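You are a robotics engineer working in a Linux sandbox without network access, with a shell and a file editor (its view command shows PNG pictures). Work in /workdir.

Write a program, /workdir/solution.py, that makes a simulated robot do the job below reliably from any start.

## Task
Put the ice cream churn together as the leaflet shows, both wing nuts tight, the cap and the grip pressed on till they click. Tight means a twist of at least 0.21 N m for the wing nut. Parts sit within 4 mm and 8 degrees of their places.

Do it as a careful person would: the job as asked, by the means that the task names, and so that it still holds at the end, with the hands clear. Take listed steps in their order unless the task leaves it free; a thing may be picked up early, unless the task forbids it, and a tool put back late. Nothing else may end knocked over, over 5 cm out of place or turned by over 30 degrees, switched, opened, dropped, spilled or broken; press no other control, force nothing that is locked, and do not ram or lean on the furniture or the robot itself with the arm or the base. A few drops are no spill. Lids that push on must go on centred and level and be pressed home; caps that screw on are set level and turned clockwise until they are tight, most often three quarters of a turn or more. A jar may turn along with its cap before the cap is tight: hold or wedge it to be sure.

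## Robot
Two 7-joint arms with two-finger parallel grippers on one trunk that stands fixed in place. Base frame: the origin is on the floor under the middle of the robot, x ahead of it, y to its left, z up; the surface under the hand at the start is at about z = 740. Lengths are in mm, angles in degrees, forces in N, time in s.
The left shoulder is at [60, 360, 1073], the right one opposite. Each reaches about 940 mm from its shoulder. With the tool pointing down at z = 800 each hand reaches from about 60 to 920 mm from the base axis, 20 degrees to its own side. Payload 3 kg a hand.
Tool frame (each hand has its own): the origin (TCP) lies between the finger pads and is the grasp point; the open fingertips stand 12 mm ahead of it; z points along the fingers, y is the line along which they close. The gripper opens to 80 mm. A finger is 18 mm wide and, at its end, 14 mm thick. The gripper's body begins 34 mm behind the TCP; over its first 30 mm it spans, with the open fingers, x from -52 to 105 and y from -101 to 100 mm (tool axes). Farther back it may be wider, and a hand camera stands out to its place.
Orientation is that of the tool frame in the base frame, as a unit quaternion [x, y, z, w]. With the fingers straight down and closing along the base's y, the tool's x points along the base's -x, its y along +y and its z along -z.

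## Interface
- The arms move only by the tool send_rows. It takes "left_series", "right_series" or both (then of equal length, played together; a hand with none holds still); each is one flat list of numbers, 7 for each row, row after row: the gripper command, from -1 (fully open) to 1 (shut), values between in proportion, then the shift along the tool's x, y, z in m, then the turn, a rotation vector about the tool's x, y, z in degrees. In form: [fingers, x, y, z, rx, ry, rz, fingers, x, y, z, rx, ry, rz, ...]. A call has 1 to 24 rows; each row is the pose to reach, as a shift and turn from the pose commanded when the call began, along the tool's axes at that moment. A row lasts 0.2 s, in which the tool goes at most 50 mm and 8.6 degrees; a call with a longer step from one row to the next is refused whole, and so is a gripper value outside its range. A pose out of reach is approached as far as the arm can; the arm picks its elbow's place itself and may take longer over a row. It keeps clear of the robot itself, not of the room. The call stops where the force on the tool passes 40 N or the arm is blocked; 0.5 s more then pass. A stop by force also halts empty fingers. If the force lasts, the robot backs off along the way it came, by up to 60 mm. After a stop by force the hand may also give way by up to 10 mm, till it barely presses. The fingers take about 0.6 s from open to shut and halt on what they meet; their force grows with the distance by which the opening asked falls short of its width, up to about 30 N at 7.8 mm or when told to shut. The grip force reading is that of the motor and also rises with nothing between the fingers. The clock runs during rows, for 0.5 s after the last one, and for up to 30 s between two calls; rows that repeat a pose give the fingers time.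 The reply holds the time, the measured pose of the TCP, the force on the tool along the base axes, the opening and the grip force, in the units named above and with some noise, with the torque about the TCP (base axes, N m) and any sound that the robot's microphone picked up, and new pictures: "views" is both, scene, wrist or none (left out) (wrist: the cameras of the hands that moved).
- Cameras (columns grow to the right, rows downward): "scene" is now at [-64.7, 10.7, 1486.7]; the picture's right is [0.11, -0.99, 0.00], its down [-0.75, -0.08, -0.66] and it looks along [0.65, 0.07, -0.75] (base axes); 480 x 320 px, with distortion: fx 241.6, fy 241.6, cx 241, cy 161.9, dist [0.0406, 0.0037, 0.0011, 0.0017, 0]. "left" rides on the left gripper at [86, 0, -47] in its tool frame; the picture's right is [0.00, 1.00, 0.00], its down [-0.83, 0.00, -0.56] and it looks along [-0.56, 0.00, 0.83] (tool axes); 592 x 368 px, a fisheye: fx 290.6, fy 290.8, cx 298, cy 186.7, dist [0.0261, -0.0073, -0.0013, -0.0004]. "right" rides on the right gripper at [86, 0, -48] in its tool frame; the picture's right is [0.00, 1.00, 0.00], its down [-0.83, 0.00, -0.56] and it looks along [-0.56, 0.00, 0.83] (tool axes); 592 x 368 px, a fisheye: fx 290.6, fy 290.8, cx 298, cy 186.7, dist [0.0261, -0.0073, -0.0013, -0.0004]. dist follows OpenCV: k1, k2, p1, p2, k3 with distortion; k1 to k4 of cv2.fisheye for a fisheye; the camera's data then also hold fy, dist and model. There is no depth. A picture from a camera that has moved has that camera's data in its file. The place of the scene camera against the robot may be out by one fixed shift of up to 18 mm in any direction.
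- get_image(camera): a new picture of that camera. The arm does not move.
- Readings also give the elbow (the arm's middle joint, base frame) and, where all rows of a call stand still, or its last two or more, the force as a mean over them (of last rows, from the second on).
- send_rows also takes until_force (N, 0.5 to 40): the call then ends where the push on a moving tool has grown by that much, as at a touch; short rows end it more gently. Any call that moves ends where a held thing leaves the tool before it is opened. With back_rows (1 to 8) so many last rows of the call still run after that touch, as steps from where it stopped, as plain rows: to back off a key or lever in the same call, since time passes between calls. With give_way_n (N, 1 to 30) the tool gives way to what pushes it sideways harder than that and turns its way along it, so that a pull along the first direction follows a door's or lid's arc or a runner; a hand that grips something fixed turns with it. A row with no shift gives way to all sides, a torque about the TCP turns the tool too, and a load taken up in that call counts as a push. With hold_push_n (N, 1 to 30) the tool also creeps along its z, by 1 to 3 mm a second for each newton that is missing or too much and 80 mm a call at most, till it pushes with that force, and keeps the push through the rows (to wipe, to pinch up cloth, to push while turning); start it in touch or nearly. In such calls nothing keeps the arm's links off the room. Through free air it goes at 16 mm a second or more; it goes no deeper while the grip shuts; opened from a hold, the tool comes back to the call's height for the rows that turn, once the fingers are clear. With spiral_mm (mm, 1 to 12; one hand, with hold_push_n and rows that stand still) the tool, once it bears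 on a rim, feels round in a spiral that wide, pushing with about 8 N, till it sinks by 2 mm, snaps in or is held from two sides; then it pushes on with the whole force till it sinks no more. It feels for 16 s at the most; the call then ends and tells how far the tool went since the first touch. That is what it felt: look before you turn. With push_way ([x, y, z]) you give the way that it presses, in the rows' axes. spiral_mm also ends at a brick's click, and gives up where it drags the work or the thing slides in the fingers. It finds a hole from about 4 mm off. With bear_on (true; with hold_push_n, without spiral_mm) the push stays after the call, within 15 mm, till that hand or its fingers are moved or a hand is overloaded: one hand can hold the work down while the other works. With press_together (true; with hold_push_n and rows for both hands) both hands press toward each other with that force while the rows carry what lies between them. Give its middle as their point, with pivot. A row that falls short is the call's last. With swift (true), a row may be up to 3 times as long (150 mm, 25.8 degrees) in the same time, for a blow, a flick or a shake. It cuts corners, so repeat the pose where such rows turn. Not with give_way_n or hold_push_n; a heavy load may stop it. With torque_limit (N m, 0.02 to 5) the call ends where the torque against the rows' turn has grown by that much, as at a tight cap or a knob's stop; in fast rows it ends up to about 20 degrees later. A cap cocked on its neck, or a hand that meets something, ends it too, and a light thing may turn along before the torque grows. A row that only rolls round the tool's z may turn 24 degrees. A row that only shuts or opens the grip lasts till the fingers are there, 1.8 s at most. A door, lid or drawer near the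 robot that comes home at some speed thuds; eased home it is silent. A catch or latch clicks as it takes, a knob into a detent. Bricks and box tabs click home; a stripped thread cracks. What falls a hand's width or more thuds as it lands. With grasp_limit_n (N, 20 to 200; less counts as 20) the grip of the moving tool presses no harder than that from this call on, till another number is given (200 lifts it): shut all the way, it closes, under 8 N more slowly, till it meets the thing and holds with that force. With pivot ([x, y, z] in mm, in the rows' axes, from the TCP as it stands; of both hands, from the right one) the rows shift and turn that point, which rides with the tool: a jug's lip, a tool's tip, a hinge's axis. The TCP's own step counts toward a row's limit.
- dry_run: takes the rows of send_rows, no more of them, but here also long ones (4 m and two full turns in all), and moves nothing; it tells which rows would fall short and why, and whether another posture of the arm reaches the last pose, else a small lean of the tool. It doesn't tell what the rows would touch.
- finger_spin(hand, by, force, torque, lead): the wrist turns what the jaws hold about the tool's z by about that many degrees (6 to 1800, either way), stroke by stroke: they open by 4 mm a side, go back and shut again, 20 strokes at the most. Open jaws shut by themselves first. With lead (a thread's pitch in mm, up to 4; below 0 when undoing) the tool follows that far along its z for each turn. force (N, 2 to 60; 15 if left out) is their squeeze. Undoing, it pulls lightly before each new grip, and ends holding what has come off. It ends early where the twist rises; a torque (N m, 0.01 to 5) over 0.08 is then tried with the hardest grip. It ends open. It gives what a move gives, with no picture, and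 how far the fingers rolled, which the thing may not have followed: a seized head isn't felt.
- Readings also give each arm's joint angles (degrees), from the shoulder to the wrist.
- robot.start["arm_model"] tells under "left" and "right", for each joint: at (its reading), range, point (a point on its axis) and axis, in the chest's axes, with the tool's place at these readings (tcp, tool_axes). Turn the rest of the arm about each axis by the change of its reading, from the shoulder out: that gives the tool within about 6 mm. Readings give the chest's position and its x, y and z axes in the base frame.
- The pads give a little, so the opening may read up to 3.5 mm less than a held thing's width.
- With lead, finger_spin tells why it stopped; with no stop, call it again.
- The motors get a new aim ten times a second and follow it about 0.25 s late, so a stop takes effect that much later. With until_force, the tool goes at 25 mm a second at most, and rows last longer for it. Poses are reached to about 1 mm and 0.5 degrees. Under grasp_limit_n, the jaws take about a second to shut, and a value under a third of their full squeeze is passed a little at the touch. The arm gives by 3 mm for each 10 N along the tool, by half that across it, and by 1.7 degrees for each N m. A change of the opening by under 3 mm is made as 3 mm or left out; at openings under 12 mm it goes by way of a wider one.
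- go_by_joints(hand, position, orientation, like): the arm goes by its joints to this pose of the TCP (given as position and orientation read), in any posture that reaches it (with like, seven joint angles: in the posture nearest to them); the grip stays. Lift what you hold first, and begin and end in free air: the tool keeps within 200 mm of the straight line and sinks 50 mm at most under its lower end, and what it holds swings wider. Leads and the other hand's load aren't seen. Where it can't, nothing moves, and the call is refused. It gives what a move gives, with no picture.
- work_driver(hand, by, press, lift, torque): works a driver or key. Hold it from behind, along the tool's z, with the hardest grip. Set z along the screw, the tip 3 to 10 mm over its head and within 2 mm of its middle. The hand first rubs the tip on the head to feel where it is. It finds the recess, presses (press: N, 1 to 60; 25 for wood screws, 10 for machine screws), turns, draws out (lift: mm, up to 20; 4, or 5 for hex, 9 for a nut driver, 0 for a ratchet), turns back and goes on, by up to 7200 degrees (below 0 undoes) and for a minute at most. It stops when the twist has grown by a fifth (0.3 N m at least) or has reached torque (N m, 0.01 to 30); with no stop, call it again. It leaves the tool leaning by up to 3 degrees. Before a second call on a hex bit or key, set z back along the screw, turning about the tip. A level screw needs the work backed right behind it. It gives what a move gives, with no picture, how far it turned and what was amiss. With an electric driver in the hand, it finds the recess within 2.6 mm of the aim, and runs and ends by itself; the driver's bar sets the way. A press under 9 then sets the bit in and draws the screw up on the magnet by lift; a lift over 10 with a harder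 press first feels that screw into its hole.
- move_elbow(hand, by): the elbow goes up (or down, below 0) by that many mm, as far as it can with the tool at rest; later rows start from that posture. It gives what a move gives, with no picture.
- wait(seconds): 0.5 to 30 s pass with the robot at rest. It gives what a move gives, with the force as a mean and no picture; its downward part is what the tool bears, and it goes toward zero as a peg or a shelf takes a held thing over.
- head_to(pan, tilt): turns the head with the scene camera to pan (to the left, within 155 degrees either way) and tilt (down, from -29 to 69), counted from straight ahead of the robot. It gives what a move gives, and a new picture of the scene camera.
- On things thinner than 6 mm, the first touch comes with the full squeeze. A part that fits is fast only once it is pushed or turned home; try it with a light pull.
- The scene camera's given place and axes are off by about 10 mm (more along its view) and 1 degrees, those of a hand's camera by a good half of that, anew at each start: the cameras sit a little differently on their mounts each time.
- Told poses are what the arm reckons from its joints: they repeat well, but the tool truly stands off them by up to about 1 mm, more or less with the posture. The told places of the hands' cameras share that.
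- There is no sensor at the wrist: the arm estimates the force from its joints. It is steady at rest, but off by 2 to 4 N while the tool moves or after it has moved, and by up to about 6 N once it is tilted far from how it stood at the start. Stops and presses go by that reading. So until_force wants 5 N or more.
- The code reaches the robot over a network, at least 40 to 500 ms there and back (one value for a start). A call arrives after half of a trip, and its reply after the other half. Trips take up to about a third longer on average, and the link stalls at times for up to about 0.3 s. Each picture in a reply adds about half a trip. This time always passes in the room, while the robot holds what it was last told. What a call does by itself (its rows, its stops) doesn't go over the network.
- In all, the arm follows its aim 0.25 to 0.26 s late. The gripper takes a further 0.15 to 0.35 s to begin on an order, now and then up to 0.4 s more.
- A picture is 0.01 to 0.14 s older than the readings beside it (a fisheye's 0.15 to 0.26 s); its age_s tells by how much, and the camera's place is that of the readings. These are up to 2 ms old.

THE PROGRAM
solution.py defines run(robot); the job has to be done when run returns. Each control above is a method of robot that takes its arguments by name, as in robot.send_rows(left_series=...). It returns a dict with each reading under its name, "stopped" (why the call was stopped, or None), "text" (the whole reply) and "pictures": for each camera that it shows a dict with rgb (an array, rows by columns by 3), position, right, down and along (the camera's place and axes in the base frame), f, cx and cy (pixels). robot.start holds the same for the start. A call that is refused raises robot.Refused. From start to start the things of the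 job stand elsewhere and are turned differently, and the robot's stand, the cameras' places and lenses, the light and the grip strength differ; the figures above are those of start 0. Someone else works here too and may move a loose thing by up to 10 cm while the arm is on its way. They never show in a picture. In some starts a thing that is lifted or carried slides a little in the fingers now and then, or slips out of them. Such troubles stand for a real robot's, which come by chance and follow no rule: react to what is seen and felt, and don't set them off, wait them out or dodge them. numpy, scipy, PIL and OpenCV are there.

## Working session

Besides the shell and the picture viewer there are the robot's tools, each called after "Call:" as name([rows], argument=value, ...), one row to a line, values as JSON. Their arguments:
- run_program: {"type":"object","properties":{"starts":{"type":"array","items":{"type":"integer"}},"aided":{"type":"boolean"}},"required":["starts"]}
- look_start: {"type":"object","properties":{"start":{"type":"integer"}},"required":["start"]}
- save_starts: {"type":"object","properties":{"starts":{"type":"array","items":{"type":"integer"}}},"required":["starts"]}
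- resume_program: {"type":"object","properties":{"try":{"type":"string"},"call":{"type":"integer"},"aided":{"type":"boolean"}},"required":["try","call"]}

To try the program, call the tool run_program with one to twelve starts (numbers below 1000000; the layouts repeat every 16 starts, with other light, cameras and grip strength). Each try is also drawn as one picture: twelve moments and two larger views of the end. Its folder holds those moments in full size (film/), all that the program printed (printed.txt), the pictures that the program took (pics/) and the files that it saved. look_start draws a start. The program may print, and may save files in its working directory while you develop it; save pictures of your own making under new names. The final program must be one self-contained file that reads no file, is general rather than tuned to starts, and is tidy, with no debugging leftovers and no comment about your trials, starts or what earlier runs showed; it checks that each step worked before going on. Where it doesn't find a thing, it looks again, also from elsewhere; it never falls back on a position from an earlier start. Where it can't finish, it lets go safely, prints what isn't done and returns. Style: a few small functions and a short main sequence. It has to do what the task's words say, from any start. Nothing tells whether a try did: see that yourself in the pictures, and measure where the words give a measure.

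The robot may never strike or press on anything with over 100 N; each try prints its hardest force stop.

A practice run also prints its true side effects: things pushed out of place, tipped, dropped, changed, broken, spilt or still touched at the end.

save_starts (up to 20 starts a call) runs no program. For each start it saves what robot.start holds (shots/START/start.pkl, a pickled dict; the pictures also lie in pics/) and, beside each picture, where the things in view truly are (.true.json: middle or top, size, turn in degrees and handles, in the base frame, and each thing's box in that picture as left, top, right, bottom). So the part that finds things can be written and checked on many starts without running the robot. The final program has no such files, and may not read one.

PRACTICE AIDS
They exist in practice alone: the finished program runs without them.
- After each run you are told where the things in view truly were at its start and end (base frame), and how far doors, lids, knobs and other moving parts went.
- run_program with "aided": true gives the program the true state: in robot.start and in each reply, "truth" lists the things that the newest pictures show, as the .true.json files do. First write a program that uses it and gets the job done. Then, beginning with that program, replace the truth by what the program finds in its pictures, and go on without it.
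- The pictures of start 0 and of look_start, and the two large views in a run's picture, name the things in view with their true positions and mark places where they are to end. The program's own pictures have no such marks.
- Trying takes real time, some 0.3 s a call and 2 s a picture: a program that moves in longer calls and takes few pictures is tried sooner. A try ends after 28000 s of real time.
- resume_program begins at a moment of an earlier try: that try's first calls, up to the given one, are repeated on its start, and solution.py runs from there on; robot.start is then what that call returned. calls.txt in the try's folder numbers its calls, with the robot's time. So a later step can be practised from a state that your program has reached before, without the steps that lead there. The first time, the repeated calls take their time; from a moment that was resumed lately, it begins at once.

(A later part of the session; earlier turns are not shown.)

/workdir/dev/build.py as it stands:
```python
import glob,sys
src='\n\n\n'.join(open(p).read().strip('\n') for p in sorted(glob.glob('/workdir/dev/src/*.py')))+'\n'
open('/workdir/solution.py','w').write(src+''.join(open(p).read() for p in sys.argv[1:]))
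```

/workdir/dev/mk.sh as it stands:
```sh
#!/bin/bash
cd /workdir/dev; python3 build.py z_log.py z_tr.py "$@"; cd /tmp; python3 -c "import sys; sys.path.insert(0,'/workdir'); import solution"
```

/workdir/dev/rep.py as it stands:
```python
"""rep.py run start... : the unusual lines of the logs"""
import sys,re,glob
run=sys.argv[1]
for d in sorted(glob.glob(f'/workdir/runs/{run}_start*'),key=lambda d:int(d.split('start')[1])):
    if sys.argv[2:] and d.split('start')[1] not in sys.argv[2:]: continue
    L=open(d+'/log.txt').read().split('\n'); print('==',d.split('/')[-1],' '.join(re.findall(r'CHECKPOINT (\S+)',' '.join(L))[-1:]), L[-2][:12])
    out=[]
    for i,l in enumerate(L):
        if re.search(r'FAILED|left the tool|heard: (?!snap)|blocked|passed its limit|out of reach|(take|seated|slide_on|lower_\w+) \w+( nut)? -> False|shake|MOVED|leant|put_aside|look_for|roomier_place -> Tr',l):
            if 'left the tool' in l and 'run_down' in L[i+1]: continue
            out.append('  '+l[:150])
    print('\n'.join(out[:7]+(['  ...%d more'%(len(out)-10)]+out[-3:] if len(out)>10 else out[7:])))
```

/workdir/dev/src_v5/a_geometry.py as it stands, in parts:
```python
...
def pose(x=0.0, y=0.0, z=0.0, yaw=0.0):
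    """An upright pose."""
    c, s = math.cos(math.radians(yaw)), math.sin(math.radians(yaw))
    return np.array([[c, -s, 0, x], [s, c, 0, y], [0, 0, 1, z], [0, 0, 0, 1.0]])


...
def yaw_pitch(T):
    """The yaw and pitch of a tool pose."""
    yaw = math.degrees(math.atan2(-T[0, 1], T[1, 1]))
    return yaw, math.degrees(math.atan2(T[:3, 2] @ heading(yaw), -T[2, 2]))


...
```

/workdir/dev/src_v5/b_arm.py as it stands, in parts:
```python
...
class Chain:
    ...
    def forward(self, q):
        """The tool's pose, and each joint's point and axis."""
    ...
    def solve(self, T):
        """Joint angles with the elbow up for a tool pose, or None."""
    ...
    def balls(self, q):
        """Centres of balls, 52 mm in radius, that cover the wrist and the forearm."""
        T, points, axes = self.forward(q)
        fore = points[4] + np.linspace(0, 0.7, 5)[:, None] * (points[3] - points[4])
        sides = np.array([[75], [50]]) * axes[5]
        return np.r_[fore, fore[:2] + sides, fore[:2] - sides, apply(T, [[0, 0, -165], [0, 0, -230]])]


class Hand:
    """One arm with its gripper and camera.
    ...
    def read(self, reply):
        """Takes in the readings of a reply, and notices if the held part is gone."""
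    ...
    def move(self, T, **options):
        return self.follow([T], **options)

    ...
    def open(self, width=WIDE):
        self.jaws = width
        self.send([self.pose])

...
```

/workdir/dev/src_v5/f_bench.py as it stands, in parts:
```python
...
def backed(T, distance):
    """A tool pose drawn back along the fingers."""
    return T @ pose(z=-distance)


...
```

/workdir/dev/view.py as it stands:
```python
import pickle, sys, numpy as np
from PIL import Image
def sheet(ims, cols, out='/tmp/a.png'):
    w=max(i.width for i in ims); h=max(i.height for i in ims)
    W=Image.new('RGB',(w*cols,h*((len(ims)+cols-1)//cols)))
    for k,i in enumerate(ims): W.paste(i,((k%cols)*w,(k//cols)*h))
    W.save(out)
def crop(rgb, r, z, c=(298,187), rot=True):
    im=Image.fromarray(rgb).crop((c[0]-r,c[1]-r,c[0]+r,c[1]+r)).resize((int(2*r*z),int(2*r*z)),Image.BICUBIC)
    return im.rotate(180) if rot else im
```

Call:
run_program(starts=[1010,2050,80,81,82,84,85,86,87,88,90,91])

```text
start 1010: the program ran to its end; ended at 1180 s after 625 calls; force stops 0; side effects: none; picture: runs/052_start1010/film.png
truly, at the start (base frame, mm): churn tub middle [521.0, 21.0, 822.0], turned -177.0 degrees; cream can middle [735.0, 110.0, 792.0], turned 38.0 degrees; churn dasher middle [760.0, 243.0, 824.0], turned -149.0 degrees; can lid middle [558.0, 226.0, 752.0], turned 131.0 degrees; churn yoke middle [650.0, -248.0, 746.0], turned -85.0 degrees; bearing bush middle [730.0, 350.0, 750.0], turned 133.0 degrees; churn crank middle [772.0, -141.0, 759.0], turned -21.0 degrees; wing nut middle [470.0, -187.0, 746.0], turned -46.0 degrees; wing nut middle [731.0, -209.0, 746.0], turned -126.0 degrees; shaft cap middle [763.0, -29.0, 748.0], turned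 -14.0 degrees; crank grip middle [579.0, -239.0, 752.0], turned 157.0 degrees
truly, at the end (base frame, mm): churn tub middle [518.0, 15.0, 822.0], turned 173.0 degrees; cream can middle [520.0, 15.0, 806.0], turned 24.0 degrees; churn dasher middle [520.0, 15.0, 842.0], turned 172.0 degrees; can lid middle [520.0, 15.0, 865.0], turned 124.0 degrees; churn yoke middle [519.0, 14.0, 886.0], turned 173.0 degrees; bearing bush middle [520.0, 15.0, 890.0], turned 59.0 degrees; churn crank middle [492.0, 19.0, 918.0], turned 172.0 degrees; wing nut middle [424.0, 27.0, 902.0], turned -179.0 degrees; wing nut middle [613.0, 3.0, 902.0], turned -140.0 degrees; shaft cap middle [520.0, 15.0, 927.0], turned 102.0 degrees; crank grip middle [462.0, 24.0, 927.0], turned -37.0 degrees

start 2050: the program ran to its end; ended at 1277 s after 661 calls; force stops 0; side effects: none; picture: runs/052_start2050/film.png
truly, at the start (base frame, mm): churn tub middle [521.0, 21.0, 822.0], turned -177.0 degrees; cream can middle [735.0, 110.0, 792.0], turned 38.0 degrees; churn dasher middle [760.0, 243.0, 824.0], turned -149.0 degrees; can lid middle [558.0, 226.0, 752.0], turned 131.0 degrees; churn yoke middle [650.0, -248.0, 746.0], turned -85.0 degrees; bearing bush middle [730.0, 350.0, 750.0], turned 133.0 degrees; churn crank middle [772.0, -141.0, 759.0], turned -21.0 degrees; wing nut middle [470.0, -187.0, 746.0], turned -46.0 degrees; wing nut middle [731.0, -209.0, 746.0], turned -126.0 degrees; shaft cap middle [763.0, -29.0, 748.0], turned -14.0 degrees; crank grip middle [579.0, -239.0, 752.0], turned 157.0 degrees
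truly, at the end (base frame, mm): churn tub middle [472.0, 35.0, 822.0], turned 155.0 degrees; cream can middle [473.0, 35.0, 806.0], turned 15.0 degrees; can lid middle [474.0, 36.0, 865.0], turned 103.0 degrees; churn yoke middle [472.0, 36.0, 886.0], turned -25.0 degrees; bearing bush middle [472.0, 36.0, 890.0], turned 47.0 degrees; churn crank middle [448.0, 48.0, 918.0], turned 154.0 degrees; wing nut middle [558.0, -5.0, 902.0], turned 175.0 degrees; wing nut middle [386.0, 76.0, 902.0], turned 56.0 degrees; shaft cap middle [473.0, 36.0, 927.0], turned -13.0 degrees; crank grip middle [421.0, 62.0, 927.0], turned -56.0 degrees

start 80: the program ran to its end; ended at 1243 s after 643 calls; force stops 0; side effects: none; picture: runs/052_start80/film.png
truly, at the start (base frame, mm): churn tub middle [581.0, 138.0, 822.0], turned -175.0 degrees; cream can middle [766.0, 237.0, 792.0], turned 77.0 degrees; churn dasher middle [804.0, 447.0, 824.0], turned 100.0 degrees; can lid middle [521.0, 292.0, 752.0], turned -179.0 degrees; churn yoke middle [448.0, -64.0, 746.0], turned 175.0 degrees; bearing bush middle [465.0, 409.0, 750.0], turned -143.0 degrees; churn crank middle [624.0, -41.0, 759.0], turned 174.0 degrees; wing nut middle [777.0, 139.0, 746.0], turned -74.0 degrees; wing nut middle [475.0, -147.0, 746.0], turned 52.0 degrees; shaft cap middle [664.0, -198.0, 748.0], turned 162.0 degrees; crank grip middle [757.0, -4.0, 752.0], turned -120.0 degrees; rock salt packet middle [950.0, -320.0, 825.0], turned -99.0 degrees
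truly, at the end (base frame, mm): churn tub middle [582.0, 141.0, 822.0], turned -168.0 degrees; cream can middle [583.0, 141.0, 806.0], turned 146.0 degrees; can lid middle [583.0, 142.0, 865.0], turned -165.0 degrees; churn yoke middle [582.0, 141.0, 886.0], turned -168.0 degrees; bearing bush middle [583.0, 141.0, 890.0], turned 169.0 degrees; churn crank middle [556.0, 136.0, 919.0], turned -168.0 degrees; wing nut middle [489.0, 121.0, 902.0], turned -167.0 degrees; wing nut middle [675.0, 161.0, 902.0], turned -164.0 degrees; shaft cap middle [583.0, 142.0, 927.0], turned -158.0 degrees; crank grip middle [526.0, 130.0, 927.0], turned -67.0 degrees

start 81: the program ran to its end; ended at 1351 s after 719 calls; force stops 0; side effects: none; picture: runs/052_start81/film.png
truly, at the start (base frame, mm): churn tub middle [626.0, 102.0, 822.0], turned -90.0 degrees; cream can middle [689.0, 321.0, 792.0], turned -168.0 degrees; churn dasher middle [775.0, 468.0, 824.0], turned -63.0 degrees; can lid middle [525.0, 304.0, 752.0], turned 95.0 degrees; churn yoke middle [502.0, -129.0, 746.0], turned -45.0 degrees; bearing bush middle [475.0, 156.0, 750.0], turned -13.0 degrees; churn crank middle [614.0, -287.0, 759.0], turned -11.0 degrees; wing nut middle [766.0, -139.0, 746.0], turned 83.0 degrees; wing nut middle [715.0, -74.0, 746.0], turned 106.0 degrees; shaft cap middle [727.0, -225.0, 748.0], turned -30.0 degrees; crank grip middle [870.0, -275.0, 752.0], turned 155.0 degrees; leaflet middle [904.0, 175.0, 873.0], turned -86.0 degrees
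truly, at the end (base frame, mm): churn tub middle [627.0, 101.0, 822.0], turned -96.0 degrees; cream can middle [628.0, 102.0, 806.0], turned -176.0 degrees; can lid middle [628.0, 102.0, 865.0], turned 118.0 degrees; churn yoke middle [627.0, 102.0, 886.0], turned -96.0 degrees; bearing bush middle [628.0, 102.0, 890.0], turned 68.0 degrees; churn crank middle [626.0, 73.0, 918.0], turned -96.0 degrees; wing nut middle [617.0, 6.0, 902.0], turned -110.0 degrees; wing nut middle [637.0, 195.0, 902.0], turned 33.0 degrees; shaft cap middle [629.0, 102.0, 927.0], turned -8.0 degrees; crank grip middle [623.0, 43.0, 926.0], turned -18.0 degrees

start 82: the program ran to its end; ended at 1352 s after 629 calls; force stops 0; side effects: none; picture: runs/052_start82/film.png
truly, at the start (base frame, mm): churn tub middle [521.0, 21.0, 822.0], turned -177.0 degrees; cream can middle [735.0, 110.0, 792.0], turned 38.0 degrees; churn dasher middle [760.0, 244.0, 824.0], turned -149.0 degrees; can lid middle [558.0, 226.0, 752.0], turned 131.0 degrees; churn yoke middle [650.0, -247.0, 746.0], turned -85.0 degrees; bearing bush middle [730.0, 350.0, 750.0], turned 133.0 degrees; churn crank middle [772.0, -140.0, 759.0], turned -21.0 degrees; wing nut middle [470.0, -187.0, 746.0], turned -46.0 degrees; wing nut middle [732.0, -209.0, 746.0], turned -126.0 degrees; shaft cap middle [763.0, -29.0, 748.0], turned -14.0 degrees; crank grip middle [579.0, -239.0, 752.0], turned 157.0 degrees
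truly, at the end (base frame, mm): churn tub middle [522.0, 17.0, 822.0], turned -167.0 degrees; cream can middle [523.0, 17.0, 806.0], turned 26.0 degrees; churn dasher middle [523.0, 18.0, 842.0], turned -167.0 degrees; can lid middle [523.0, 18.0, 865.0], turned 145.0 degrees; churn yoke middle [523.0, 17.0, 886.0], turned 13.0 degrees; bearing bush middle [523.0, 17.0, 890.0], turned 81.0 degrees; churn crank middle [496.0, 11.0, 919.0], turned -167.0 degrees; wing nut middle [429.0, -5.0, 902.0], turned 140.0 degrees; wing nut middle [615.0, 38.0, 902.0], turned -40.0 degrees; shaft cap middle [523.0, 18.0, 927.0], turned 85.0 degrees; crank grip middle [467.0, 5.0, 927.0], turned -48.0 degrees

start 84: the program ran to its end; ended at 1365 s after 681 calls; force stops 0; side effects: none; picture: runs/052_start84/film.png
truly, at the start (base frame, mm): churn tub middle [560.0, 19.0, 822.0], turned -115.0 degrees; cream can middle [923.0, 302.0, 792.0], turned 103.0 degrees; churn dasher middle [805.0, 345.0, 824.0], turned 84.0 degrees; can lid middle [587.0, 356.0, 752.0], turned -158.0 degrees; churn yoke middle [554.0, -264.0, 746.0], turned 88.0 degrees; bearing bush middle [708.0, 206.0, 750.0], turned 32.0 degrees; churn crank middle [746.0, 110.0, 759.0], turned 113.0 degrees; wing nut middle [771.0, -367.0, 746.0], turned -66.0 degrees; wing nut middle [610.0, -364.0, 746.0], turned -89.0 degrees; shaft cap middle [672.0, -223.0, 748.0], turned -47.0 degrees; crank grip middle [849.0, -73.0, 752.0], turned -108.0 degrees
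truly, at the end (base frame, mm): churn tub middle [567.0, 17.0, 822.0], turned -119.0 degrees; cream can middle [567.0, 18.0, 806.0], turned -167.0 degrees; churn dasher middle [568.0, 19.0, 842.0], turned 66.0 degrees; can lid middle [568.0, 18.0, 865.0], turned 144.0 degrees; churn yoke middle [568.0, 18.0, 886.0], turned 62.0 degrees; bearing bush middle [568.0, 18.0, 890.0], turned 36.0 degrees; churn crank middle [555.0, -6.0, 919.0], turned -117.0 degrees; wing nut middle [522.0, -66.0, 902.0], turned -138.0 degrees; wing nut middle [613.0, 101.0, 902.0], turned -52.0 degrees; shaft cap middle [568.0, 19.0, 927.0], turned -13.0 degrees; crank grip middle [542.0, -34.0, 927.0], turned -46.0 degrees

start 85: the program ran to its end; ended at 1404 s after 686 calls; force stops 0; side effects: none; picture: runs/052_start85/film.png
truly, at the start (base frame, mm): churn tub middle [560.0, 68.0, 822.0], turned -88.0 degrees; cream can middle [748.0, 197.0, 792.0], turned -3.0 degrees; churn dasher middle [867.0, 331.0, 824.0], turned -150.0 degrees; can lid middle [490.0, 276.0, 752.0], turned 122.0 degrees; churn yoke middle [788.0, -437.0, 746.0], turned -12.0 degrees; bearing bush middle [787.0, -29.0, 750.0], turned 160.0 degrees; churn crank middle [761.0, -174.0, 759.0], turned 87.0 degrees; wing nut middle [704.0, 86.0, 746.0], turned 6.0 degrees; wing nut middle [544.0, -86.0, 746.0], turned 0.0 degrees; shaft cap middle [825.0, -256.0, 748.0], turned 11.0 degrees; crank grip middle [720.0, -274.0, 752.0], turned 37.0 degrees
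truly, at the end (base frame, mm): churn tub middle [555.0, 67.0, 822.0], turned -89.0 degrees; cream can middle [555.0, 69.0, 806.0], turned -66.0 degrees; churn dasher middle [556.0, 67.0, 842.0], turned -91.0 degrees; can lid middle [556.0, 68.0, 865.0], turned 95.0 degrees; churn yoke middle [555.0, 66.0, 886.0], turned 90.0 degrees; bearing bush middle [555.0, 67.0, 890.0], turned -139.0 degrees; churn crank middle [555.0, 39.0, 918.0], turned -91.0 degrees; wing nut middle [556.0, -28.0, 902.0], turned 8.0 degrees; wing nut middle [555.0, 162.0, 902.0], turned -76.0 degrees; shaft cap middle [555.0, 67.0, 927.0], turned 39.0 degrees; crank grip middle [554.0, 9.0, 926.0], turned -54.0 degrees

start 86: the program ran to its end; ended at 1756 s after 745 calls; force stops 0; side effects: none; picture: runs/052_start86/film.png
truly, at the start (base frame, mm): churn tub middle [624.0, -81.0, 822.0], turned -90.0 degrees; cream can middle [609.0, 250.0, 792.0], turned -107.0 degrees; churn dasher middle [840.0, 272.0, 824.0], turned -176.0 degrees; can lid middle [574.0, 378.0, 752.0], turned 38.0 degrees; churn yoke middle [426.0, -297.0, 746.0], turned -131.0 degrees; bearing bush middle [531.0, 140.0, 750.0], turned -84.0 degrees; churn crank middle [621.0, -242.0, 759.0], turned -152.0 degrees; wing nut middle [432.0, 98.0, 746.0], turned 45.0 degrees; wing nut middle [698.0, -266.0, 746.0], turned 63.0 degrees; shaft cap middle [503.0, 3.0, 748.0], turned 18.0 degrees; crank grip middle [733.0, -395.0, 752.0], turned 5.0 degrees
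truly, at the end (base frame, mm): churn tub middle [632.0, -77.0, 822.0], turned -97.0 degrees; cream can middle [632.0, -76.0, 806.0], turned -113.0 degrees; can lid middle [632.0, -76.0, 865.0], turned 0.0 degrees; churn yoke middle [632.0, -77.0, 886.0], turned -96.0 degrees; bearing bush middle [632.0, -76.0, 890.0], turned -154.0 degrees; churn crank middle [629.0, -104.0, 919.0], turned -97.0 degrees; wing nut middle [643.0, 17.0, 902.0], turned -4.0 degrees; wing nut middle [620.0, -171.0, 902.0], turned -3.0 degrees; shaft cap middle [632.0, -76.0, 927.0], turned 16.0 degrees; crank grip middle [626.0, -134.0, 927.0], turned 80.0 degrees

start 87: the program ran to its end; ended at 1445 s after 727 calls; force stops 0; side effects: none; picture: runs/052_start87/film.png
truly, at the start (base frame, mm): churn tub middle [560.0, 122.0, 822.0], turned -177.0 degrees; cream can middle [700.0, 349.0, 792.0], turned 118.0 degrees; churn dasher middle [705.0, 480.0, 824.0], turned 21.0 degrees; can lid middle [355.0, 263.0, 752.0], turned -59.0 degrees; churn yoke middle [612.0, -139.0, 746.0], turned 173.0 degrees; bearing bush middle [444.0, 504.0, 750.0], turned -44.0 degrees; churn crank middle [369.0, 109.0, 759.0], turned -45.0 degrees; wing nut middle [771.0, -239.0, 746.0], turned 78.0 degrees; wing nut middle [657.0, -245.0, 746.0], turned -44.0 degrees; shaft cap middle [760.0, -72.0, 748.0], turned -19.0 degrees; crank grip middle [531.0, -19.0, 752.0], turned 3.0 degrees; rock salt packet middle [950.0, -320.0, 825.0], turned -99.0 degrees; leaflet middle [914.0, 69.0, 873.0], turned -94.0 degrees
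truly, at the end (base frame, mm): churn tub middle [555.0, 123.0, 822.0], turned -172.0 degrees; cream can middle [557.0, 123.0, 806.0], turned 125.0 degrees; can lid middle [556.0, 123.0, 865.0], turned -81.0 degrees; churn yoke middle [555.0, 122.0, 886.0], turned -172.0 degrees; bearing bush middle [555.0, 122.0, 890.0], turned -97.0 degrees; churn crank middle [528.0, 119.0, 918.0], turned -173.0 degrees; wing nut middle [650.0, 135.0, 902.0], turned 15.0 degrees; wing nut middle [461.0, 110.0, 902.0], turned 12.0 degrees; shaft cap middle [556.0, 122.0, 927.0], turned 22.0 degrees; crank grip middle [498.0, 115.0, 927.0], turned 26.0 degrees

start 88: the program ran to its end; ended at 1423 s after 644 calls; force stops 0; side effects: none; picture: runs/052_start88/film.png
truly, at the start (base frame, mm): churn tub middle [620.0, 97.0, 822.0], turned -21.0 degrees; cream can middle [582.0, 335.0, 792.0], turned 68.0 degrees; churn dasher middle [361.0, 236.0, 824.0], turned -21.0 degrees; can lid middle [789.0, 432.0, 752.0], turned -140.0 degrees; churn yoke middle [495.0, -102.0, 746.0], turned -164.0 degrees; bearing bush middle [384.0, 332.0, 750.0], turned -90.0 degrees; churn crank middle [554.0, -232.0, 759.0], turned 72.0 degrees; wing nut middle [444.0, 205.0, 746.0], turned 139.0 degrees; wing nut middle [665.0, -118.0, 746.0], turned -98.0 degrees; shaft cap middle [854.0, -246.0, 748.0], turned -28.0 degrees; crank grip middle [655.0, -180.0, 752.0], turned 36.0 degrees; leaflet middle [890.0, 114.0, 873.0], turned -85.0 degrees
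truly, at the end (base frame, mm): churn tub middle [620.0, 96.0, 822.0], turned -20.0 degrees; cream can middle [620.0, 95.0, 806.0], turned 25.0 degrees; can lid middle [620.0, 95.0, 865.0], turned -159.0 degrees; churn yoke middle [621.0, 95.0, 886.0], turned 160.0 degrees; bearing bush middle [620.0, 95.0, 890.0], turned -105.0 degrees; churn crank middle [647.0, 85.0, 918.0], turned -19.0 degrees; wing nut middle [710.0, 65.0, 902.0], turned 19.0 degrees; wing nut middle [531.0, 128.0, 902.0], turned -6.0 degrees; shaft cap middle [620.0, 95.0, 928.0], turned 12.0 degrees; crank grip middle [676.0, 75.0, 926.0], turned -139.0 degrees

start 90: the program ran to its end; ended at 1273 s after 641 calls; force stops 0; side effects: none; picture: runs/052_start90/film.png
truly, at the start (base frame, mm): churn tub middle [619.0, 112.0, 822.0], turned -81.0 degrees; cream can middle [779.0, 7.0, 792.0], turned 100.0 degrees; churn dasher middle [770.0, 345.0, 824.0], turned 71.0 degrees; can lid middle [457.0, 265.0, 752.0], turned 85.0 degrees; churn yoke middle [456.0, -109.0, 746.0], turned 95.0 degrees; bearing bush middle [800.0, 169.0, 750.0], turned 42.0 degrees; churn crank middle [463.0, 69.0, 759.0], turned -7.0 degrees; wing nut middle [671.0, -199.0, 746.0], turned 69.0 degrees; wing nut middle [558.0, -84.0, 746.0], turned -94.0 degrees; shaft cap middle [747.0, 145.0, 748.0], turned 47.0 degrees; crank grip middle [810.0, -158.0, 752.0], turned 119.0 degrees
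truly, at the end (base frame, mm): churn tub middle [624.0, 109.0, 822.0], turned -92.0 degrees; cream can middle [624.0, 108.0, 806.0], turned 38.0 degrees; can lid middle [625.0, 108.0, 865.0], turned 44.0 degrees; churn yoke middle [624.0, 108.0, 886.0], turned 88.0 degrees; bearing bush middle [624.0, 109.0, 890.0], turned 36.0 degrees; churn crank middle [623.0, 81.0, 918.0], turned -92.0 degrees; wing nut middle [621.0, 14.0, 902.0], turned -85.0 degrees; wing nut middle [628.0, 204.0, 902.0], turned 38.0 degrees; shaft cap middle [625.0, 109.0, 927.0], turned 78.0 degrees; crank grip middle [622.0, 50.0, 927.0], turned -21.0 degrees

start 91: the program ran to its end; ended at 1506 s after 671 calls; force stops 0; side effects: none; picture: runs/052_start91/film.png
truly, at the start (base frame, mm): churn tub middle [500.0, 122.0, 822.0], turned -4.0 degrees; cream can middle [585.0, 359.0, 792.0], turned -135.0 degrees; churn dasher middle [426.0, 281.0, 824.0], turned 160.0 degrees; can lid middle [419.0, 423.0, 752.0], turned -153.0 degrees; churn yoke middle [454.0, -241.0, 746.0], turned -142.0 degrees; bearing bush middle [513.0, -13.0, 750.0], turned -162.0 degrees; churn crank middle [672.0, -113.0, 759.0], turned 71.0 degrees; wing nut middle [604.0, -287.0, 746.0], turned 78.0 degrees; wing nut middle [680.0, 106.0, 746.0], turned 53.0 degrees; shaft cap middle [695.0, -41.0, 748.0], turned 49.0 degrees; crank grip middle [595.0, -97.0, 752.0], turned 167.0 degrees; rock salt packet middle [950.0, -370.0, 825.0], turned -99.0 degrees
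truly, at the end (base frame, mm): churn tub middle [508.0, 128.0, 822.0], turned -7.0 degrees; cream can middle [508.0, 129.0, 806.0], turned 176.0 degrees; can lid middle [508.0, 130.0, 865.0], turned 145.0 degrees; churn yoke middle [509.0, 129.0, 886.0], turned -7.0 degrees; bearing bush middle [508.0, 129.0, 890.0], turned -132.0 degrees; churn crank middle [536.0, 127.0, 918.0], turned -6.0 degrees; wing nut middle [414.0, 140.0, 902.0], turned -64.0 degrees; wing nut middle [602.0, 117.0, 902.0], turned -61.0 degrees; shaft cap middle [508.0, 129.0, 927.0], turned 67.0 degrees; crank grip middle [566.0, 123.0, 926.0], turned -56.0 degrees
```

```bash
cd /workdir/dev; python3 rep.py 052 2>&1 | cut -c1-220 | head -70
```

```text
== 052_start80 grip7 1230 #636 v1
  99 #37 v15 take can -> False w 16.60
  105 #39 v16 take can -> False w 16.60
  1074 #564 v148 take grip -> False w 38.50
== 052_start81 grip7 1341 #714 v1
  1153 #629 v152 take grip -> False w 38.10
  1176 #632 v153 take grip -> False w 38.10
== 052_start82 grip7 1340 #624 v1

== 052_start84 grip7 1356 #676 v1
  404 #174 v60 take wing nut -> False w 46.00
  1045 #520 v136 take crank -> False w 38.50
  1050 #522 v137 take crank -> False w 38.50
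== 052_start85 grip7 1395 #681 v1
  416 #181 v61 take wing nut -> False w 46.40
  458 #198 v66    > send_rows  left hand out of reach, approached as far as the arm can: row 8 (row 8: the arm is stretched; short by 4.0 mm and 6.0 deg
  461 #199 v66    > send_rows  left hand out of reach, approached as far as the arm can: row 2 (row 2: the arm is stretched; short by 2.0 mm and 4.0 deg
  463 #200 v66    > send_rows  left hand out of reach, approached as far as the arm can: row 4 (row 4: the arm is stretched; short by 12.0 mm and 0.0 de
  1159 #581 v151 take grip -> False w 36.70
  1189 #586 v153    > send_rows in row 2 (right hand): the arm was blocked (forearm on something outside) the right forearm leant on something, up to 46
  1191 #587 v153    > send_rows  the right forearm leant on something, up to 12 N F [ 1.4 -1.   0.6] z 785.00
  1193 #588 v154 take grip -> False w 36.70
== 052_start86 grip7 1742 #739 v1
  238 #88 v33 lower_dasher FAILED the dasher slid in the fingers
  238 #88 v33 place FAILED the dasher slid in the fingers
  260 #95 v34 put_aside left -> None
  438 #170 v58 take yoke -> False w 56.90
  441 #172 v59 take yoke -> False w 56.90
  888 #382 v96 churn MOVED <624.1 -83.0 740.4 y-87.6 l0.0> <630.4 -78.3 740.7 y-93.7 l0.0>
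  926 #393 v100    > send_rows in row 20 (left hand): the held thing left the tool  F [-1.8 -3.2 -0.2] z 790.80
  ...2 more
  939 #396 v102 seated left -> False
  962 #405 v106 look_for -> None <664.2 234.7 748.0 y-109.5 l100.0>
  1588 #680 v173 take grip -> False w 37.70
== 052_start87 grip7 1436 #722 v1
  238 #108 v39    > send_rows in row 10 (right hand): the held thing left the tool heard: thud F [ 1.4 -1.5  0.3] z 893.80
  242 #108 v39 sight FAILED the lid slipped out of the fingers
  242 #108 v39 place FAILED the lid slipped out of the fingers
  260 #115 v42 seated left -> False
  281 #124 v46 look_for -> None <411.9 233.0 740.3 y-1.5 l0.0>
  483 #219 v75    > send_rows in row 3 (right hand): the held thing left the tool  F [ 2.1  0.6 -0.1] z 789.80
  484 #219 v75 set_down FAILED the wing nut slipped out of the fingers
  ...6 more
  565 #256 v86    > send_rows  left hand out of reach, approached as far as the arm can: row 5 (row 5: the arm is stretched; short by 25.0 mm and 0.0 de
  1266 #646 v172 take grip -> False w 53.50
  1285 #648 v173 take grip -> False w 57.60
== 052_start88 grip7 1411 #639 v1
  1279 #580 v147    > send_rows  left hand out of reach, approached as far as the arm can: row 21 (row 21: the arm is stretched; short by 2.0 mm and 7.0
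  1286 #581 v147    > send_rows  left hand out of reach, approached as far as the arm can: row 1 (row 1: the arm is stretched; short by 1.0 mm and 5.0 d
  1287 #582 v147    > send_rows  left hand out of reach, approached as far as the arm can: row 1 (row 1: the arm is stretched; short by 2.0 mm and 6.0 d
  1289 #583 v147    > send_rows  left hand out of reach, approached as far as the arm can: row 4 (row 4: the arm is stretched; short by 25.0 mm and 0.0 
== 052_start90 grip7 1263 #636 v1

== 052_start91 grip7 1493 #665 v1
  350 #139 v49    > send_rows in row 6 (left hand): the held thing left the tool  F [ 0.5 -1.6 -0.9] z 791.30
  353 #139 v49 sight FAILED the yoke slipped out of the fingers
  353 #139 v49 place FAILED the yoke slipped out of the fingers
  368 #145 v52 seated left -> False
  392 #154 v56 look_for -> None <471.3 -201.0 738.6 y51.1 l0.0>
  1332 #595 v161 take grip -> False w 37.70
  1352 #605 v165    > send_rows  left hand out of reach, approached as far as the arm can: row 17 (row 17: the arm is stretched; short by 3.0 mm and 8.0
  1358 #606 v165    > send_rows  left hand out of reach, approached as far as the arm can: row 1 (row 1: the arm is stretched; short by 1.0 mm and 3.0 d
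  1359 #607 v165    > send_rows  left hand out of reach, approached as far as the arm can: row 4 (row 4: the arm is stretched; short by 36.0 mm and 0.0 
== 052_start1010 grip7 1164 #619 v1

== 052_start2050 grip7 1268 #656 v1
  379 #174 v60    > send_rows  right hand out of reach, approached as far as the arm can: row 9 (row 9: the arm is stretched; short by 2.0 mm and 7.0 de
  382 #175 v60    > send_rows  right hand out of reach, approached as far as the arm can: row 2 (row 2: the arm is stretched; short by 2.0 mm and 7.0 de
  383 #176 v60    > send_rows  right hand out of reach, approached as far as the arm can: row 3 (row 3: the arm is stretched; short by 10.0 mm and 0.0 d
  400 #182 v62 take wing nut -> False w 44.60
```

View /workdir/runs/052_start84/film.png

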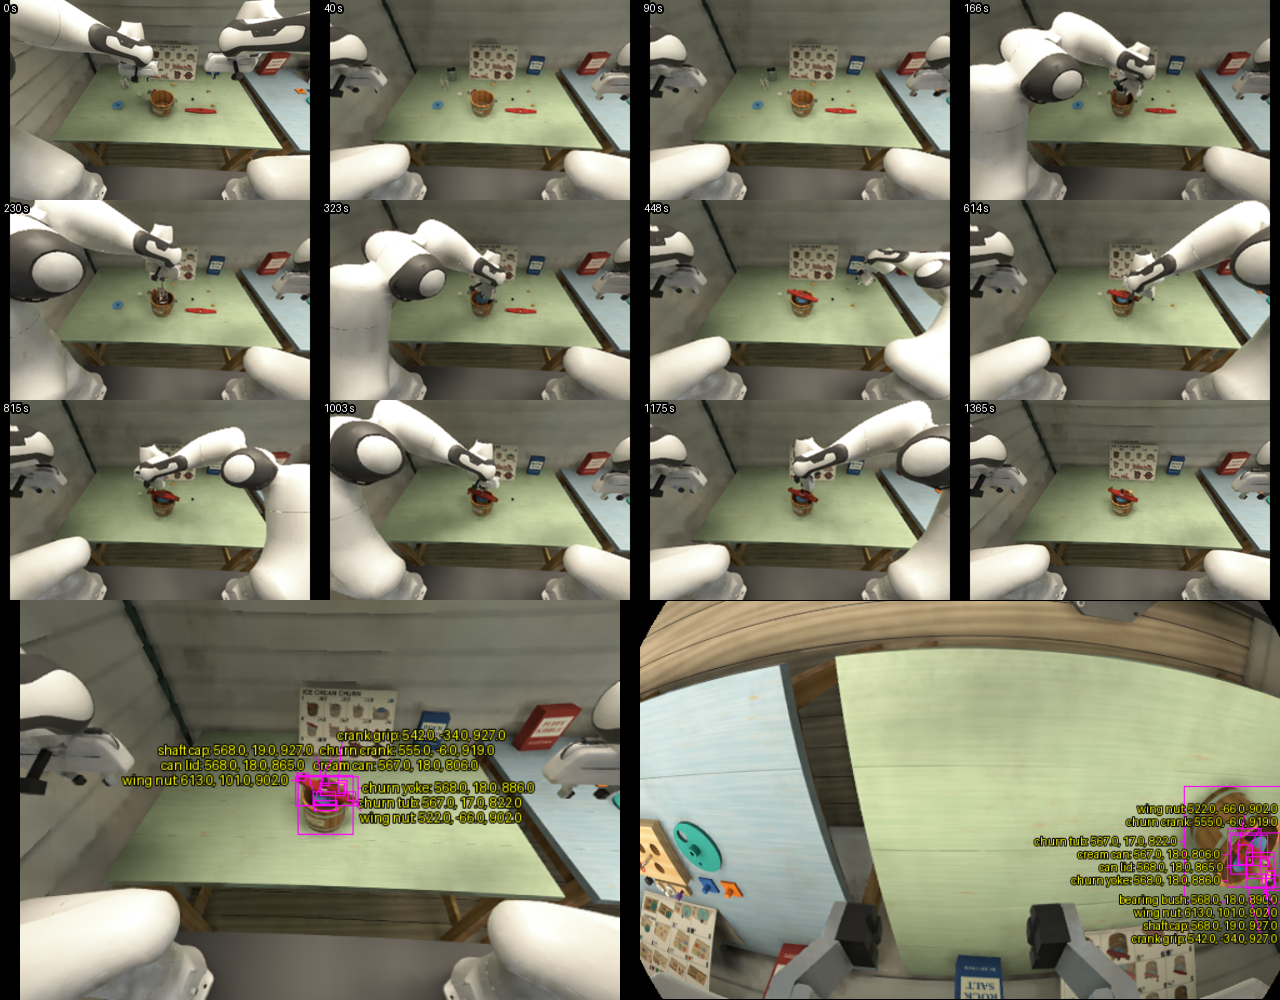

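```bash
cd /workdir/dev; grep -n -A22 "CHECKPOINT cap" ../runs/052_start85/log.txt | cut -c1-260; grep -l "leant on" ../runs/*/log.txt | tr '\n' ' '; grep -h PRESS ../runs/052_*/log.txt | cut -c1-200 | sort -t: -k2 | tail -30; cat sv.py
```

```text
292:1118 #563 v145 CHECKPOINT cap10 real 1834
293-1118 #563 v145 plan grip <737.0 -262.4 751.3 y-54.8 l90.0> (Tr(right yp[-60. -60.] w25 goal<700.9 -153.6 743.0 y-150.0 l20.0>) c282 False)
294-1129 #565 v146 find_again grip -> True <737.2 -260.6 751.5 y-53.5 l90.0>
295-1136 #569 v148 approach grip -> True <735.9 -261.5 753.0 y-53.7 l90.0>
296-1138 #570 v148 shut 23.60
297-1140 #572 v149 measure_load right -> 0.38 [-27.09, 2.45, 8.83, -62.2, -58.13, 72.34]
298-1140 #572 v149 take grip -> True w 23.60
299-1147 #575 v150 measure_load right -> 0.52 [-22.4, 0.7, 9.78, -57.26, -58.07, 76.17]
300-1150 #577 v150    > send_rows in row 8 (right hand): the force on the tool changed by as much as was asked  F [ 2.6 -0.8 -1.9] z 771.10
301-1154 #579 v150 set_down right -> None
302-1154 #579 v150 plan grip <700.9 -153.6 740.0 y-150.0 l0.0> (Tr(right yp[60.  0.] w25 goal<554.4 9.4 906.9 y-120.3 l0.0>) c14 True)
303-1159 #581 v151 find_again grip -> False <697.5 -142.5 751.9 y-163.1 l90.0>
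304-1159 #581 v151 approach grip -> False <697.5 -142.5 751.9 y-163.1 l90.0>
305-1159 #581 v151 take grip -> False w 36.70
306-1159 #581 v151 plan grip <697.5 -142.5 751.9 y-163.1 l90.0> (Tr(right yp[-60. -60.] w25 goal<700.6 -153.4 743.0 y-137.6 l20.0>) c380 False)
307-1185 #583 v152 find_again grip -> True <697.1 -142.2 751.7 y-164.6 l90.0>
308-1189 #586 v153    PRESS _send2 hardest press of base, trunk or arm so far: 45 N|stops so far: 1
309-1189 #586 v153    > send_rows in row 2 (right hand): the arm was blocked (forearm on something outside) the right forearm leant on something, up to 46 N F [ 0.8 -1.6  0.3] z 784.10
310-1191 #587 v153    > send_rows  the right forearm leant on something, up to 12 N F [ 1.4 -1.   0.6] z 785.00
311-1193 #588 v154 approach grip -> False <697.2 -142.6 751.9 y-164.5 l90.0>
312-1193 #588 v154 take grip -> False w 36.70
313-1193 #588 v154 plan grip <697.2 -142.6 751.9 y-164.5 l90.0> (Tr(right yp[-60.   0.] w25 goal<683.8 -128.8 752.5 y30.0 l90.0>) c252 False)
314-1222 #591 v155 find_again grip -> True <697.1 -142.4 752.0 y-163.1 l90.0>
../runs/023_start0/log.txt ../runs/023_start5/log.txt ../runs/024_start26/log.txt ../runs/033_start26/log.txt ../runs/052_start85/log.txt 1189 #586 v153    PRESS _send2 hardest press of base, trunk or arm so far: 45 N|stops so far: 1
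"""sv.py size cols run/part:view ... : pictures with the model as believed just after them; a run holds on for the later items"""
from dv import *
z=int(sys.argv[1]); cols=int(sys.argv[2]); ims=[]; names='tub lid yoke crank can nut0 nut1 grip bush dasher cap'.split()
for item in sys.argv[3:]:
    if '/' in item: r,item=item.split('/'); run=r.replace('_','_start')
    a=item.split(':'); k=int(a[-1]); V,H,b=load_run(run,{k,k+1}); v=V[k]
    if len(a)==1: ims.append(Image.fromarray(v.rgb).rotate(180).resize((z,z*368//592),Image.BICUBIC)); continue
    idx=[names.index(n) for n in a[0].split(',') if n in names]; nxt=V.get(k+1,v)
    P=[nxt.poses[i] if nxt.d['load']!=i and v.d['load']!=i and '<' not in a[0] and nxt.poses[i] is not None else v.poses[i] for i in idx]; idx=[i for i,T in zip(idx,P) if T is not None]; P=[T for T in P if T is not None]
    oth=[(p.shape,T) for j,(p,T) in enumerate(zip(b.parts,v.poses)) if j not in idx and T is not None and j!=v.d['load']]
    box=None
    if a[0].endswith('@'):
        c=v.project(apply(v.tool,[[0,0,18]]))[0].astype(int); box=np.r_[c-85,c+85].clip(0)
    ims.append(overlay(v,[(b.parts[i].shape,T) for i,T in zip(idx,P)],z,others=oth,box=box))
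sheet(ims,cols)
```

```bash
cd /workdir/dev; R=../runs/052_start85; sed -n '580,590p' $R/calls.txt | cut -c1-250; ls $R | grep -v pkl | head; ls $R/film; sed -n 30,70p dv.py; python3 - <<'EOF'
import pickle
d=pickle.load(open('/workdir/runs/052_start85/v153.pkl','rb')); print(d.keys(), d['pose'].round(2))
EOF
```

```text
580 1158.4 s send_rows
581 1159.2 s send_rows
582 1184.4 s send_rows
583 1185.2 s send_rows
584 1188.2 s send_rows
585 1189.0 s send_rows
586 1191.1 s send_rows
587 1192.0 s send_rows
588 1193.4 s send_rows
589 1219.3 s send_rows
590 1221.1 s send_rows
calls.txt
film
film.png
log.txt
pics
printed.txt
solution.py
00_0s.png
01_40s.png
02_103s.png
03_150s.png
04_214s.png
05_334s.png
06_486s.png
07_740s.png
08_866s.png
09_1017s.png
10_1259s.png
11_1404s.png
    if box is None:
        if not len(uv): return Image.new('RGB', (z, z))
        lo = np.maximum(uv.min(0) - pad, 0).astype(int); hi = np.minimum(uv.max(0) + pad, [592, 368]).astype(int)
    else: lo, hi = np.array(box[:2]), np.array(box[2:])
    im = v.rgb[lo[1]:hi[1], lo[0]:hi[0]]; k = z / max(im.shape[:2])
    im = cv2.resize(im, None, fx=k, fy=k, interpolation=cv2.INTER_CUBIC)
    for p in (uv - lo + 0.5) * k - 0.5: cv2.circle(im, (int(p[0] * 16), int(p[1] * 16)), 16, (255, 0, 255), -1, cv2.LINE_AA, 4)
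    return Image.fromarray(im).rotate(180)
def load8(s, run='008', mounts=True):
    o = pickle.load(open(f'/workdir/runs/{run}_start{s}/over.pkl', 'rb')); H = hands()
    over = [mkview(d, H) for d in o['over']]; cal = [mkview(d, H) for d in o['cal']]
    if mounts:
        for k, m in pickle.load(open('/workdir/dev/mounts.pkl', 'rb'))[s].items(): H[k].mount = m
    return o, H, over, cal
def close13():
    c = pickle.load(open('/workdir/runs/004_start13/close.pkl', 'rb')); st = pickle.load(open('/workdir/shots/13/start.pkl', 'rb'))
    H = hands(); H['right'].mount = np.array([-0.72, -1.13, -5.48, 0.02, -0.18, -0.31])
    if os.path.exists('/workdir/dev/m13.npy'): H['left'].mount = np.load('/workdir/dev/m13.npy')
    def told(p):
        T = np.eye(4); T[:3, :3] = np.array([p['right'], p['down'], p['along']]).T; T[:3, 3] = p['position']; return T
    cam = {}
    for s in H:
        T = np.eye(4); T[:3, :3] = Rotation.from_quat(st[s + '_orientation']).as_matrix(); T[:3, 3] = st[s + '_position']
        cam[s] = inverse(T) @ told(st['pictures'][s]); mkview(dict(side=s, pic=st['pictures'][s], pose=T, width=80), H)
    V = {}
    for k, ps in c.items():
        side = 'left' if k in ('dasher', 'dasher_b', 'lid', 'bush', 'nut') else 'right'
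        V[k] = [mkview(dict(side=side, pic=p, pose=told(p) @ inverse(cam[side]), width=80), H) for p in ps]
    V['dasher'] += V.pop('dasher_b'); V['bush'] = V['bush'][:1]
    P = {}
    for t in truth_of(13):
        if NAMES[t['name']] != 'nut' or t['centre'][0] > 700: P[NAMES[t['name']]] = true_pose(t)
    return H, V, P
class FakeRobot:
    def __init__(s, start): s.start = pickle.load(open(f'/workdir/shots/{start}/start.pkl', 'rb'))
def true_bench(s):
    b = Bench(FakeRobot(s)); nuts = list(b.nuts)
    tr = truth_of(s)
    if s < 12:
        o, H, over, cal = load8(s); tr = o['truth']
    for t in tr:
dict_keys(['pic', 'pose', 'width', 'side', 't', 'by', 'load', 'state', 'truth']) [[-2.600e-01  9.600e-01  4.000e-02  6.873e+02]
 [ 9.500e-01  2.700e-01 -1.700e-01 -1.074e+02]
 [-1.700e-01 -0.000e+00 -9.900e-01  8.002e+02]
 [ 0.000e+00  0.000e+00  0.000e+00  1.000e+00]]
```

```bash
cd /workdir/dev; cat > e23.py <<'EOF'
def run(robot):
    s = robot.start
    print(s['right_joint angles'], s['right_elbow'], s['right_position'])
    r = robot.get_image(camera='scene')
    cv2.imwrite('scene.png', r['pictures']['scene']['rgb'][..., ::-1])
    h = Hand(robot, 'right'); print(h.chain.solve(h.pose), h.chain.forward(h.joints)[1], h.chain.forward(h.chain.solve(h.pose))[1])
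EOF
./mk.sh e23.py
```

```text
(no output)
```

Call:
resume_program(try="052_start85", call=586)

```text
start 85: the program ran to its end; ended at 1191 s after 1 calls; force stops 0; side effects: churn crank is still touched; picture: runs/053_start85/film.png
truly, at the start (base frame, mm): churn tub middle [560.0, 68.0, 822.0], turned -88.0 degrees; cream can middle [748.0, 197.0, 792.0], turned -3.0 degrees; churn dasher middle [867.0, 331.0, 824.0], turned -150.0 degrees; can lid middle [490.0, 276.0, 752.0], turned 122.0 degrees; churn yoke middle [788.0, -437.0, 746.0], turned -12.0 degrees; bearing bush middle [787.0, -29.0, 750.0], turned 160.0 degrees; churn crank middle [761.0, -174.0, 759.0], turned 87.0 degrees; wing nut middle [704.0, 86.0, 746.0], turned 6.0 degrees; wing nut middle [544.0, -86.0, 746.0], turned 0.0 degrees; shaft cap middle [825.0, -256.0, 748.0], turned 11.0 degrees; crank grip middle [720.0, -274.0, 752.0], turned 37.0 degrees
truly, at the end (base frame, mm): churn tub middle [555.0, 67.0, 822.0], turned -89.0 degrees; cream can middle [556.0, 69.0, 806.0], turned -66.0 degrees; churn dasher middle [556.0, 68.0, 843.0], turned -93.0 degrees; can lid middle [555.0, 68.0, 865.0], turned 95.0 degrees; churn yoke middle [555.0, 66.0, 886.0], turned 90.0 degrees; bearing bush middle [555.0, 67.0, 890.0], turned -139.0 degrees; churn crank middle [554.0, 39.0, 918.0], turned -93.0 degrees; wing nut middle [556.0, -28.0, 902.0], turned 8.0 degrees; wing nut middle [555.0, 162.0, 902.0], turned -76.0 degrees; shaft cap middle [555.0, 67.0, 927.0], turned 37.0 degrees; crank grip middle [692.0, -124.0, 752.0], turned 11.0 degrees; leaflet middle [957.0, 6.0, 873.0], turned -88.0 degrees
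[54.0, 54.5, -36.3, 92.7, 28.5, 44.3, 83.9] [272.9, -149.1, 1202.0] [695.2, -113.0, 784.1]
[ 25.7  46.3  -3.4  93.7 -10.7  40.9 106.5] [[  60.  -360.2 1073. ]
 [  60.  -360.2 1073. ]
 [ 211.2 -152.1 1256.5]
 [ 273.4 -149.6 1202.4]
 [ 596.4  -95.3  985.6]
 [ 596.4  -95.3  985.6]
 [ 689.4  -97.9  882.9]] [[  60.  -360.2 1073. ]
 [  60.  -360.2 1073. ]
 [ 265.9 -261.1 1291.2]
 [ 319.2 -240.8 1231.7]
 [ 608.1 -127.1  991. ]
 [ 608.1 -127.1  991. ]
 [ 689.4  -97.7  882.8]]
```

View /workdir/runs/053_start85/scene.png

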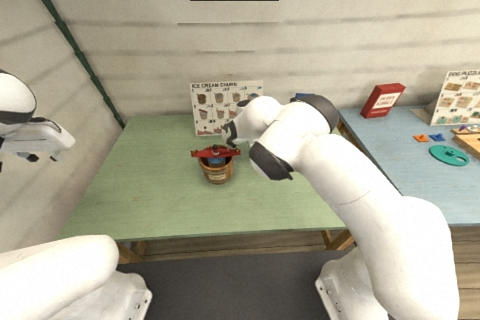

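```bash
cd /workdir/dev; cat > e23.py <<'EOF'
def run(robot):
    h = Hand(robot, 'right')
    def show(t):
        q = h.chain.solve(h.pose)
        print(t, h.reply['time_s'], h.joints, h.reply['right_elbow'], h.pose[:3, 3], yaw_pitch(h.pose), '| plan', q, h.chain.forward(q)[1][3], np.linalg.norm(h.chain.balls(q) - h.chain.balls(h.joints), axis=1)[[0, 5, 7]])
    show('start')
    for by in (10, 20, 100, 100):
        r = robot.move_elbow(hand='right', by=by); h.read(r); show(by); print([l for l in r['text'].split('\n') if not l.startswith(('left_', 'right_', 'chest', 'head'))])
    h.jaws = h.width
    h.move(backed(h.pose, -60)); show('down')
EOF
./mk.sh e23.py
```

```text
(no output)
```

Call:
resume_program(try="052_start85", call=583)

```text
start 85: the program ran to its end; ended at 1191 s after 5 calls; force stops 0; side effects: none; picture: runs/054_start85/film.png
truly, at the start (base frame, mm): churn tub middle [560.0, 68.0, 822.0], turned -88.0 degrees; cream can middle [748.0, 197.0, 792.0], turned -3.0 degrees; churn dasher middle [867.0, 331.0, 824.0], turned -150.0 degrees; can lid middle [490.0, 276.0, 752.0], turned 122.0 degrees; churn yoke middle [788.0, -437.0, 746.0], turned -12.0 degrees; bearing bush middle [787.0, -29.0, 750.0], turned 160.0 degrees; churn crank middle [761.0, -174.0, 759.0], turned 87.0 degrees; wing nut middle [704.0, 86.0, 746.0], turned 6.0 degrees; wing nut middle [544.0, -86.0, 746.0], turned 0.0 degrees; shaft cap middle [825.0, -256.0, 748.0], turned 11.0 degrees; crank grip middle [720.0, -274.0, 752.0], turned 37.0 degrees
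truly, at the end (base frame, mm): churn tub middle [555.0, 67.0, 822.0], turned -89.0 degrees; cream can middle [556.0, 66.0, 806.0], turned -66.0 degrees; churn dasher middle [556.0, 67.0, 842.0], turned -91.0 degrees; can lid middle [556.0, 66.0, 865.0], turned 95.0 degrees; churn yoke middle [555.0, 66.0, 886.0], turned 90.0 degrees; bearing bush middle [555.0, 67.0, 890.0], turned -138.0 degrees; churn crank middle [555.0, 39.0, 919.0], turned -91.0 degrees; wing nut middle [556.0, -28.0, 902.0], turned 8.0 degrees; wing nut middle [555.0, 162.0, 902.0], turned -76.0 degrees; shaft cap middle [556.0, 67.0, 927.0], turned 39.0 degrees; crank grip middle [692.0, -124.0, 752.0], turned 11.0 degrees; leaflet middle [957.0, 6.0, 873.0], turned -88.0 degrees
start 1185.2 [ 58.8  47.4 -40.8  94.8  25.   50.7  84.2] [248.0, -153.1, 1241.1] [684.9 -99.4 855.2] (-73.10217922449057, 9.917205183550864) | plan [ 26.7  38.3  -2.5  95.6 -11.1  48.1 105.3] [ 294.4 -246.4 1269.8] [32.  42.3 42. ]
10 1186.3 [ 55.1  45.2 -36.   95.2  19.9  49.4  87.1] [254.9, -164.8, 1247.9] [684.9 -99.5 855.1] (-73.10217922449057, 9.917205183550864) | plan [ 26.7  38.3  -2.5  95.6 -11.1  48.1 105.3] [ 294.4 -246.4 1269.8] [28.1 36.7 36.7]
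['time_s: 1186.3']
20 1187.6 [ 39.9  39.8 -17.7  95.9   2.   47.4  97.6] [278.1, -210.9, 1266.1] [684.5 -99.5 854.8] (-73.10217922449057, 9.917205183550864) | plan [ 26.7  38.3  -2.5  95.7 -11.1  48.  105.3] [ 294.3 -246.4 1269.9] [12.7 16.2 16.2]
['time_s: 1187.6']
100 1188.5 [ 39.9  39.8 -17.8  95.9   2.1  47.4  97.5] [278.1, -210.9, 1266.1] [684.5 -99.6 854.7] (-73.10796376874883, 9.825478018319405) | plan [ 26.6  38.3  -2.5  95.7 -11.   48.1 105.2] [ 294.4 -246.5 1269.8] [12.1 15.7 15.9]
['time_s: 1188.5', 'right hand out of reach, approached as far as the arm can: row 1']
100 1189.5 [ 39.9  39.8 -17.8  95.9   2.1  47.4  97.5] [278.1, -210.9, 1266.1] [684.5 -99.6 854.7] (-73.10796376874883, 9.825478018319405) | plan [ 26.6  38.3  -2.5  95.7 -11.   48.1 105.2] [ 294.4 -246.5 1269.8] [12.1 15.7 15.9]
['time_s: 1189.5', 'right hand out of reach, approached as far as the arm can: row 1']
down 1190.5 [ 38.1  45.9 -16.7  95.    3.3  42.   96.8] [296.0, -204.9, 1236.0] [ 687.7 -108.9  796.3] (-73.039975064466, 9.81750945404496) | plan [ 26.2  44.4  -3.1  94.9 -11.2  42.6 105.3] [ 313.  -240.7 1241.4] [12.2 16.9 16.4]
```

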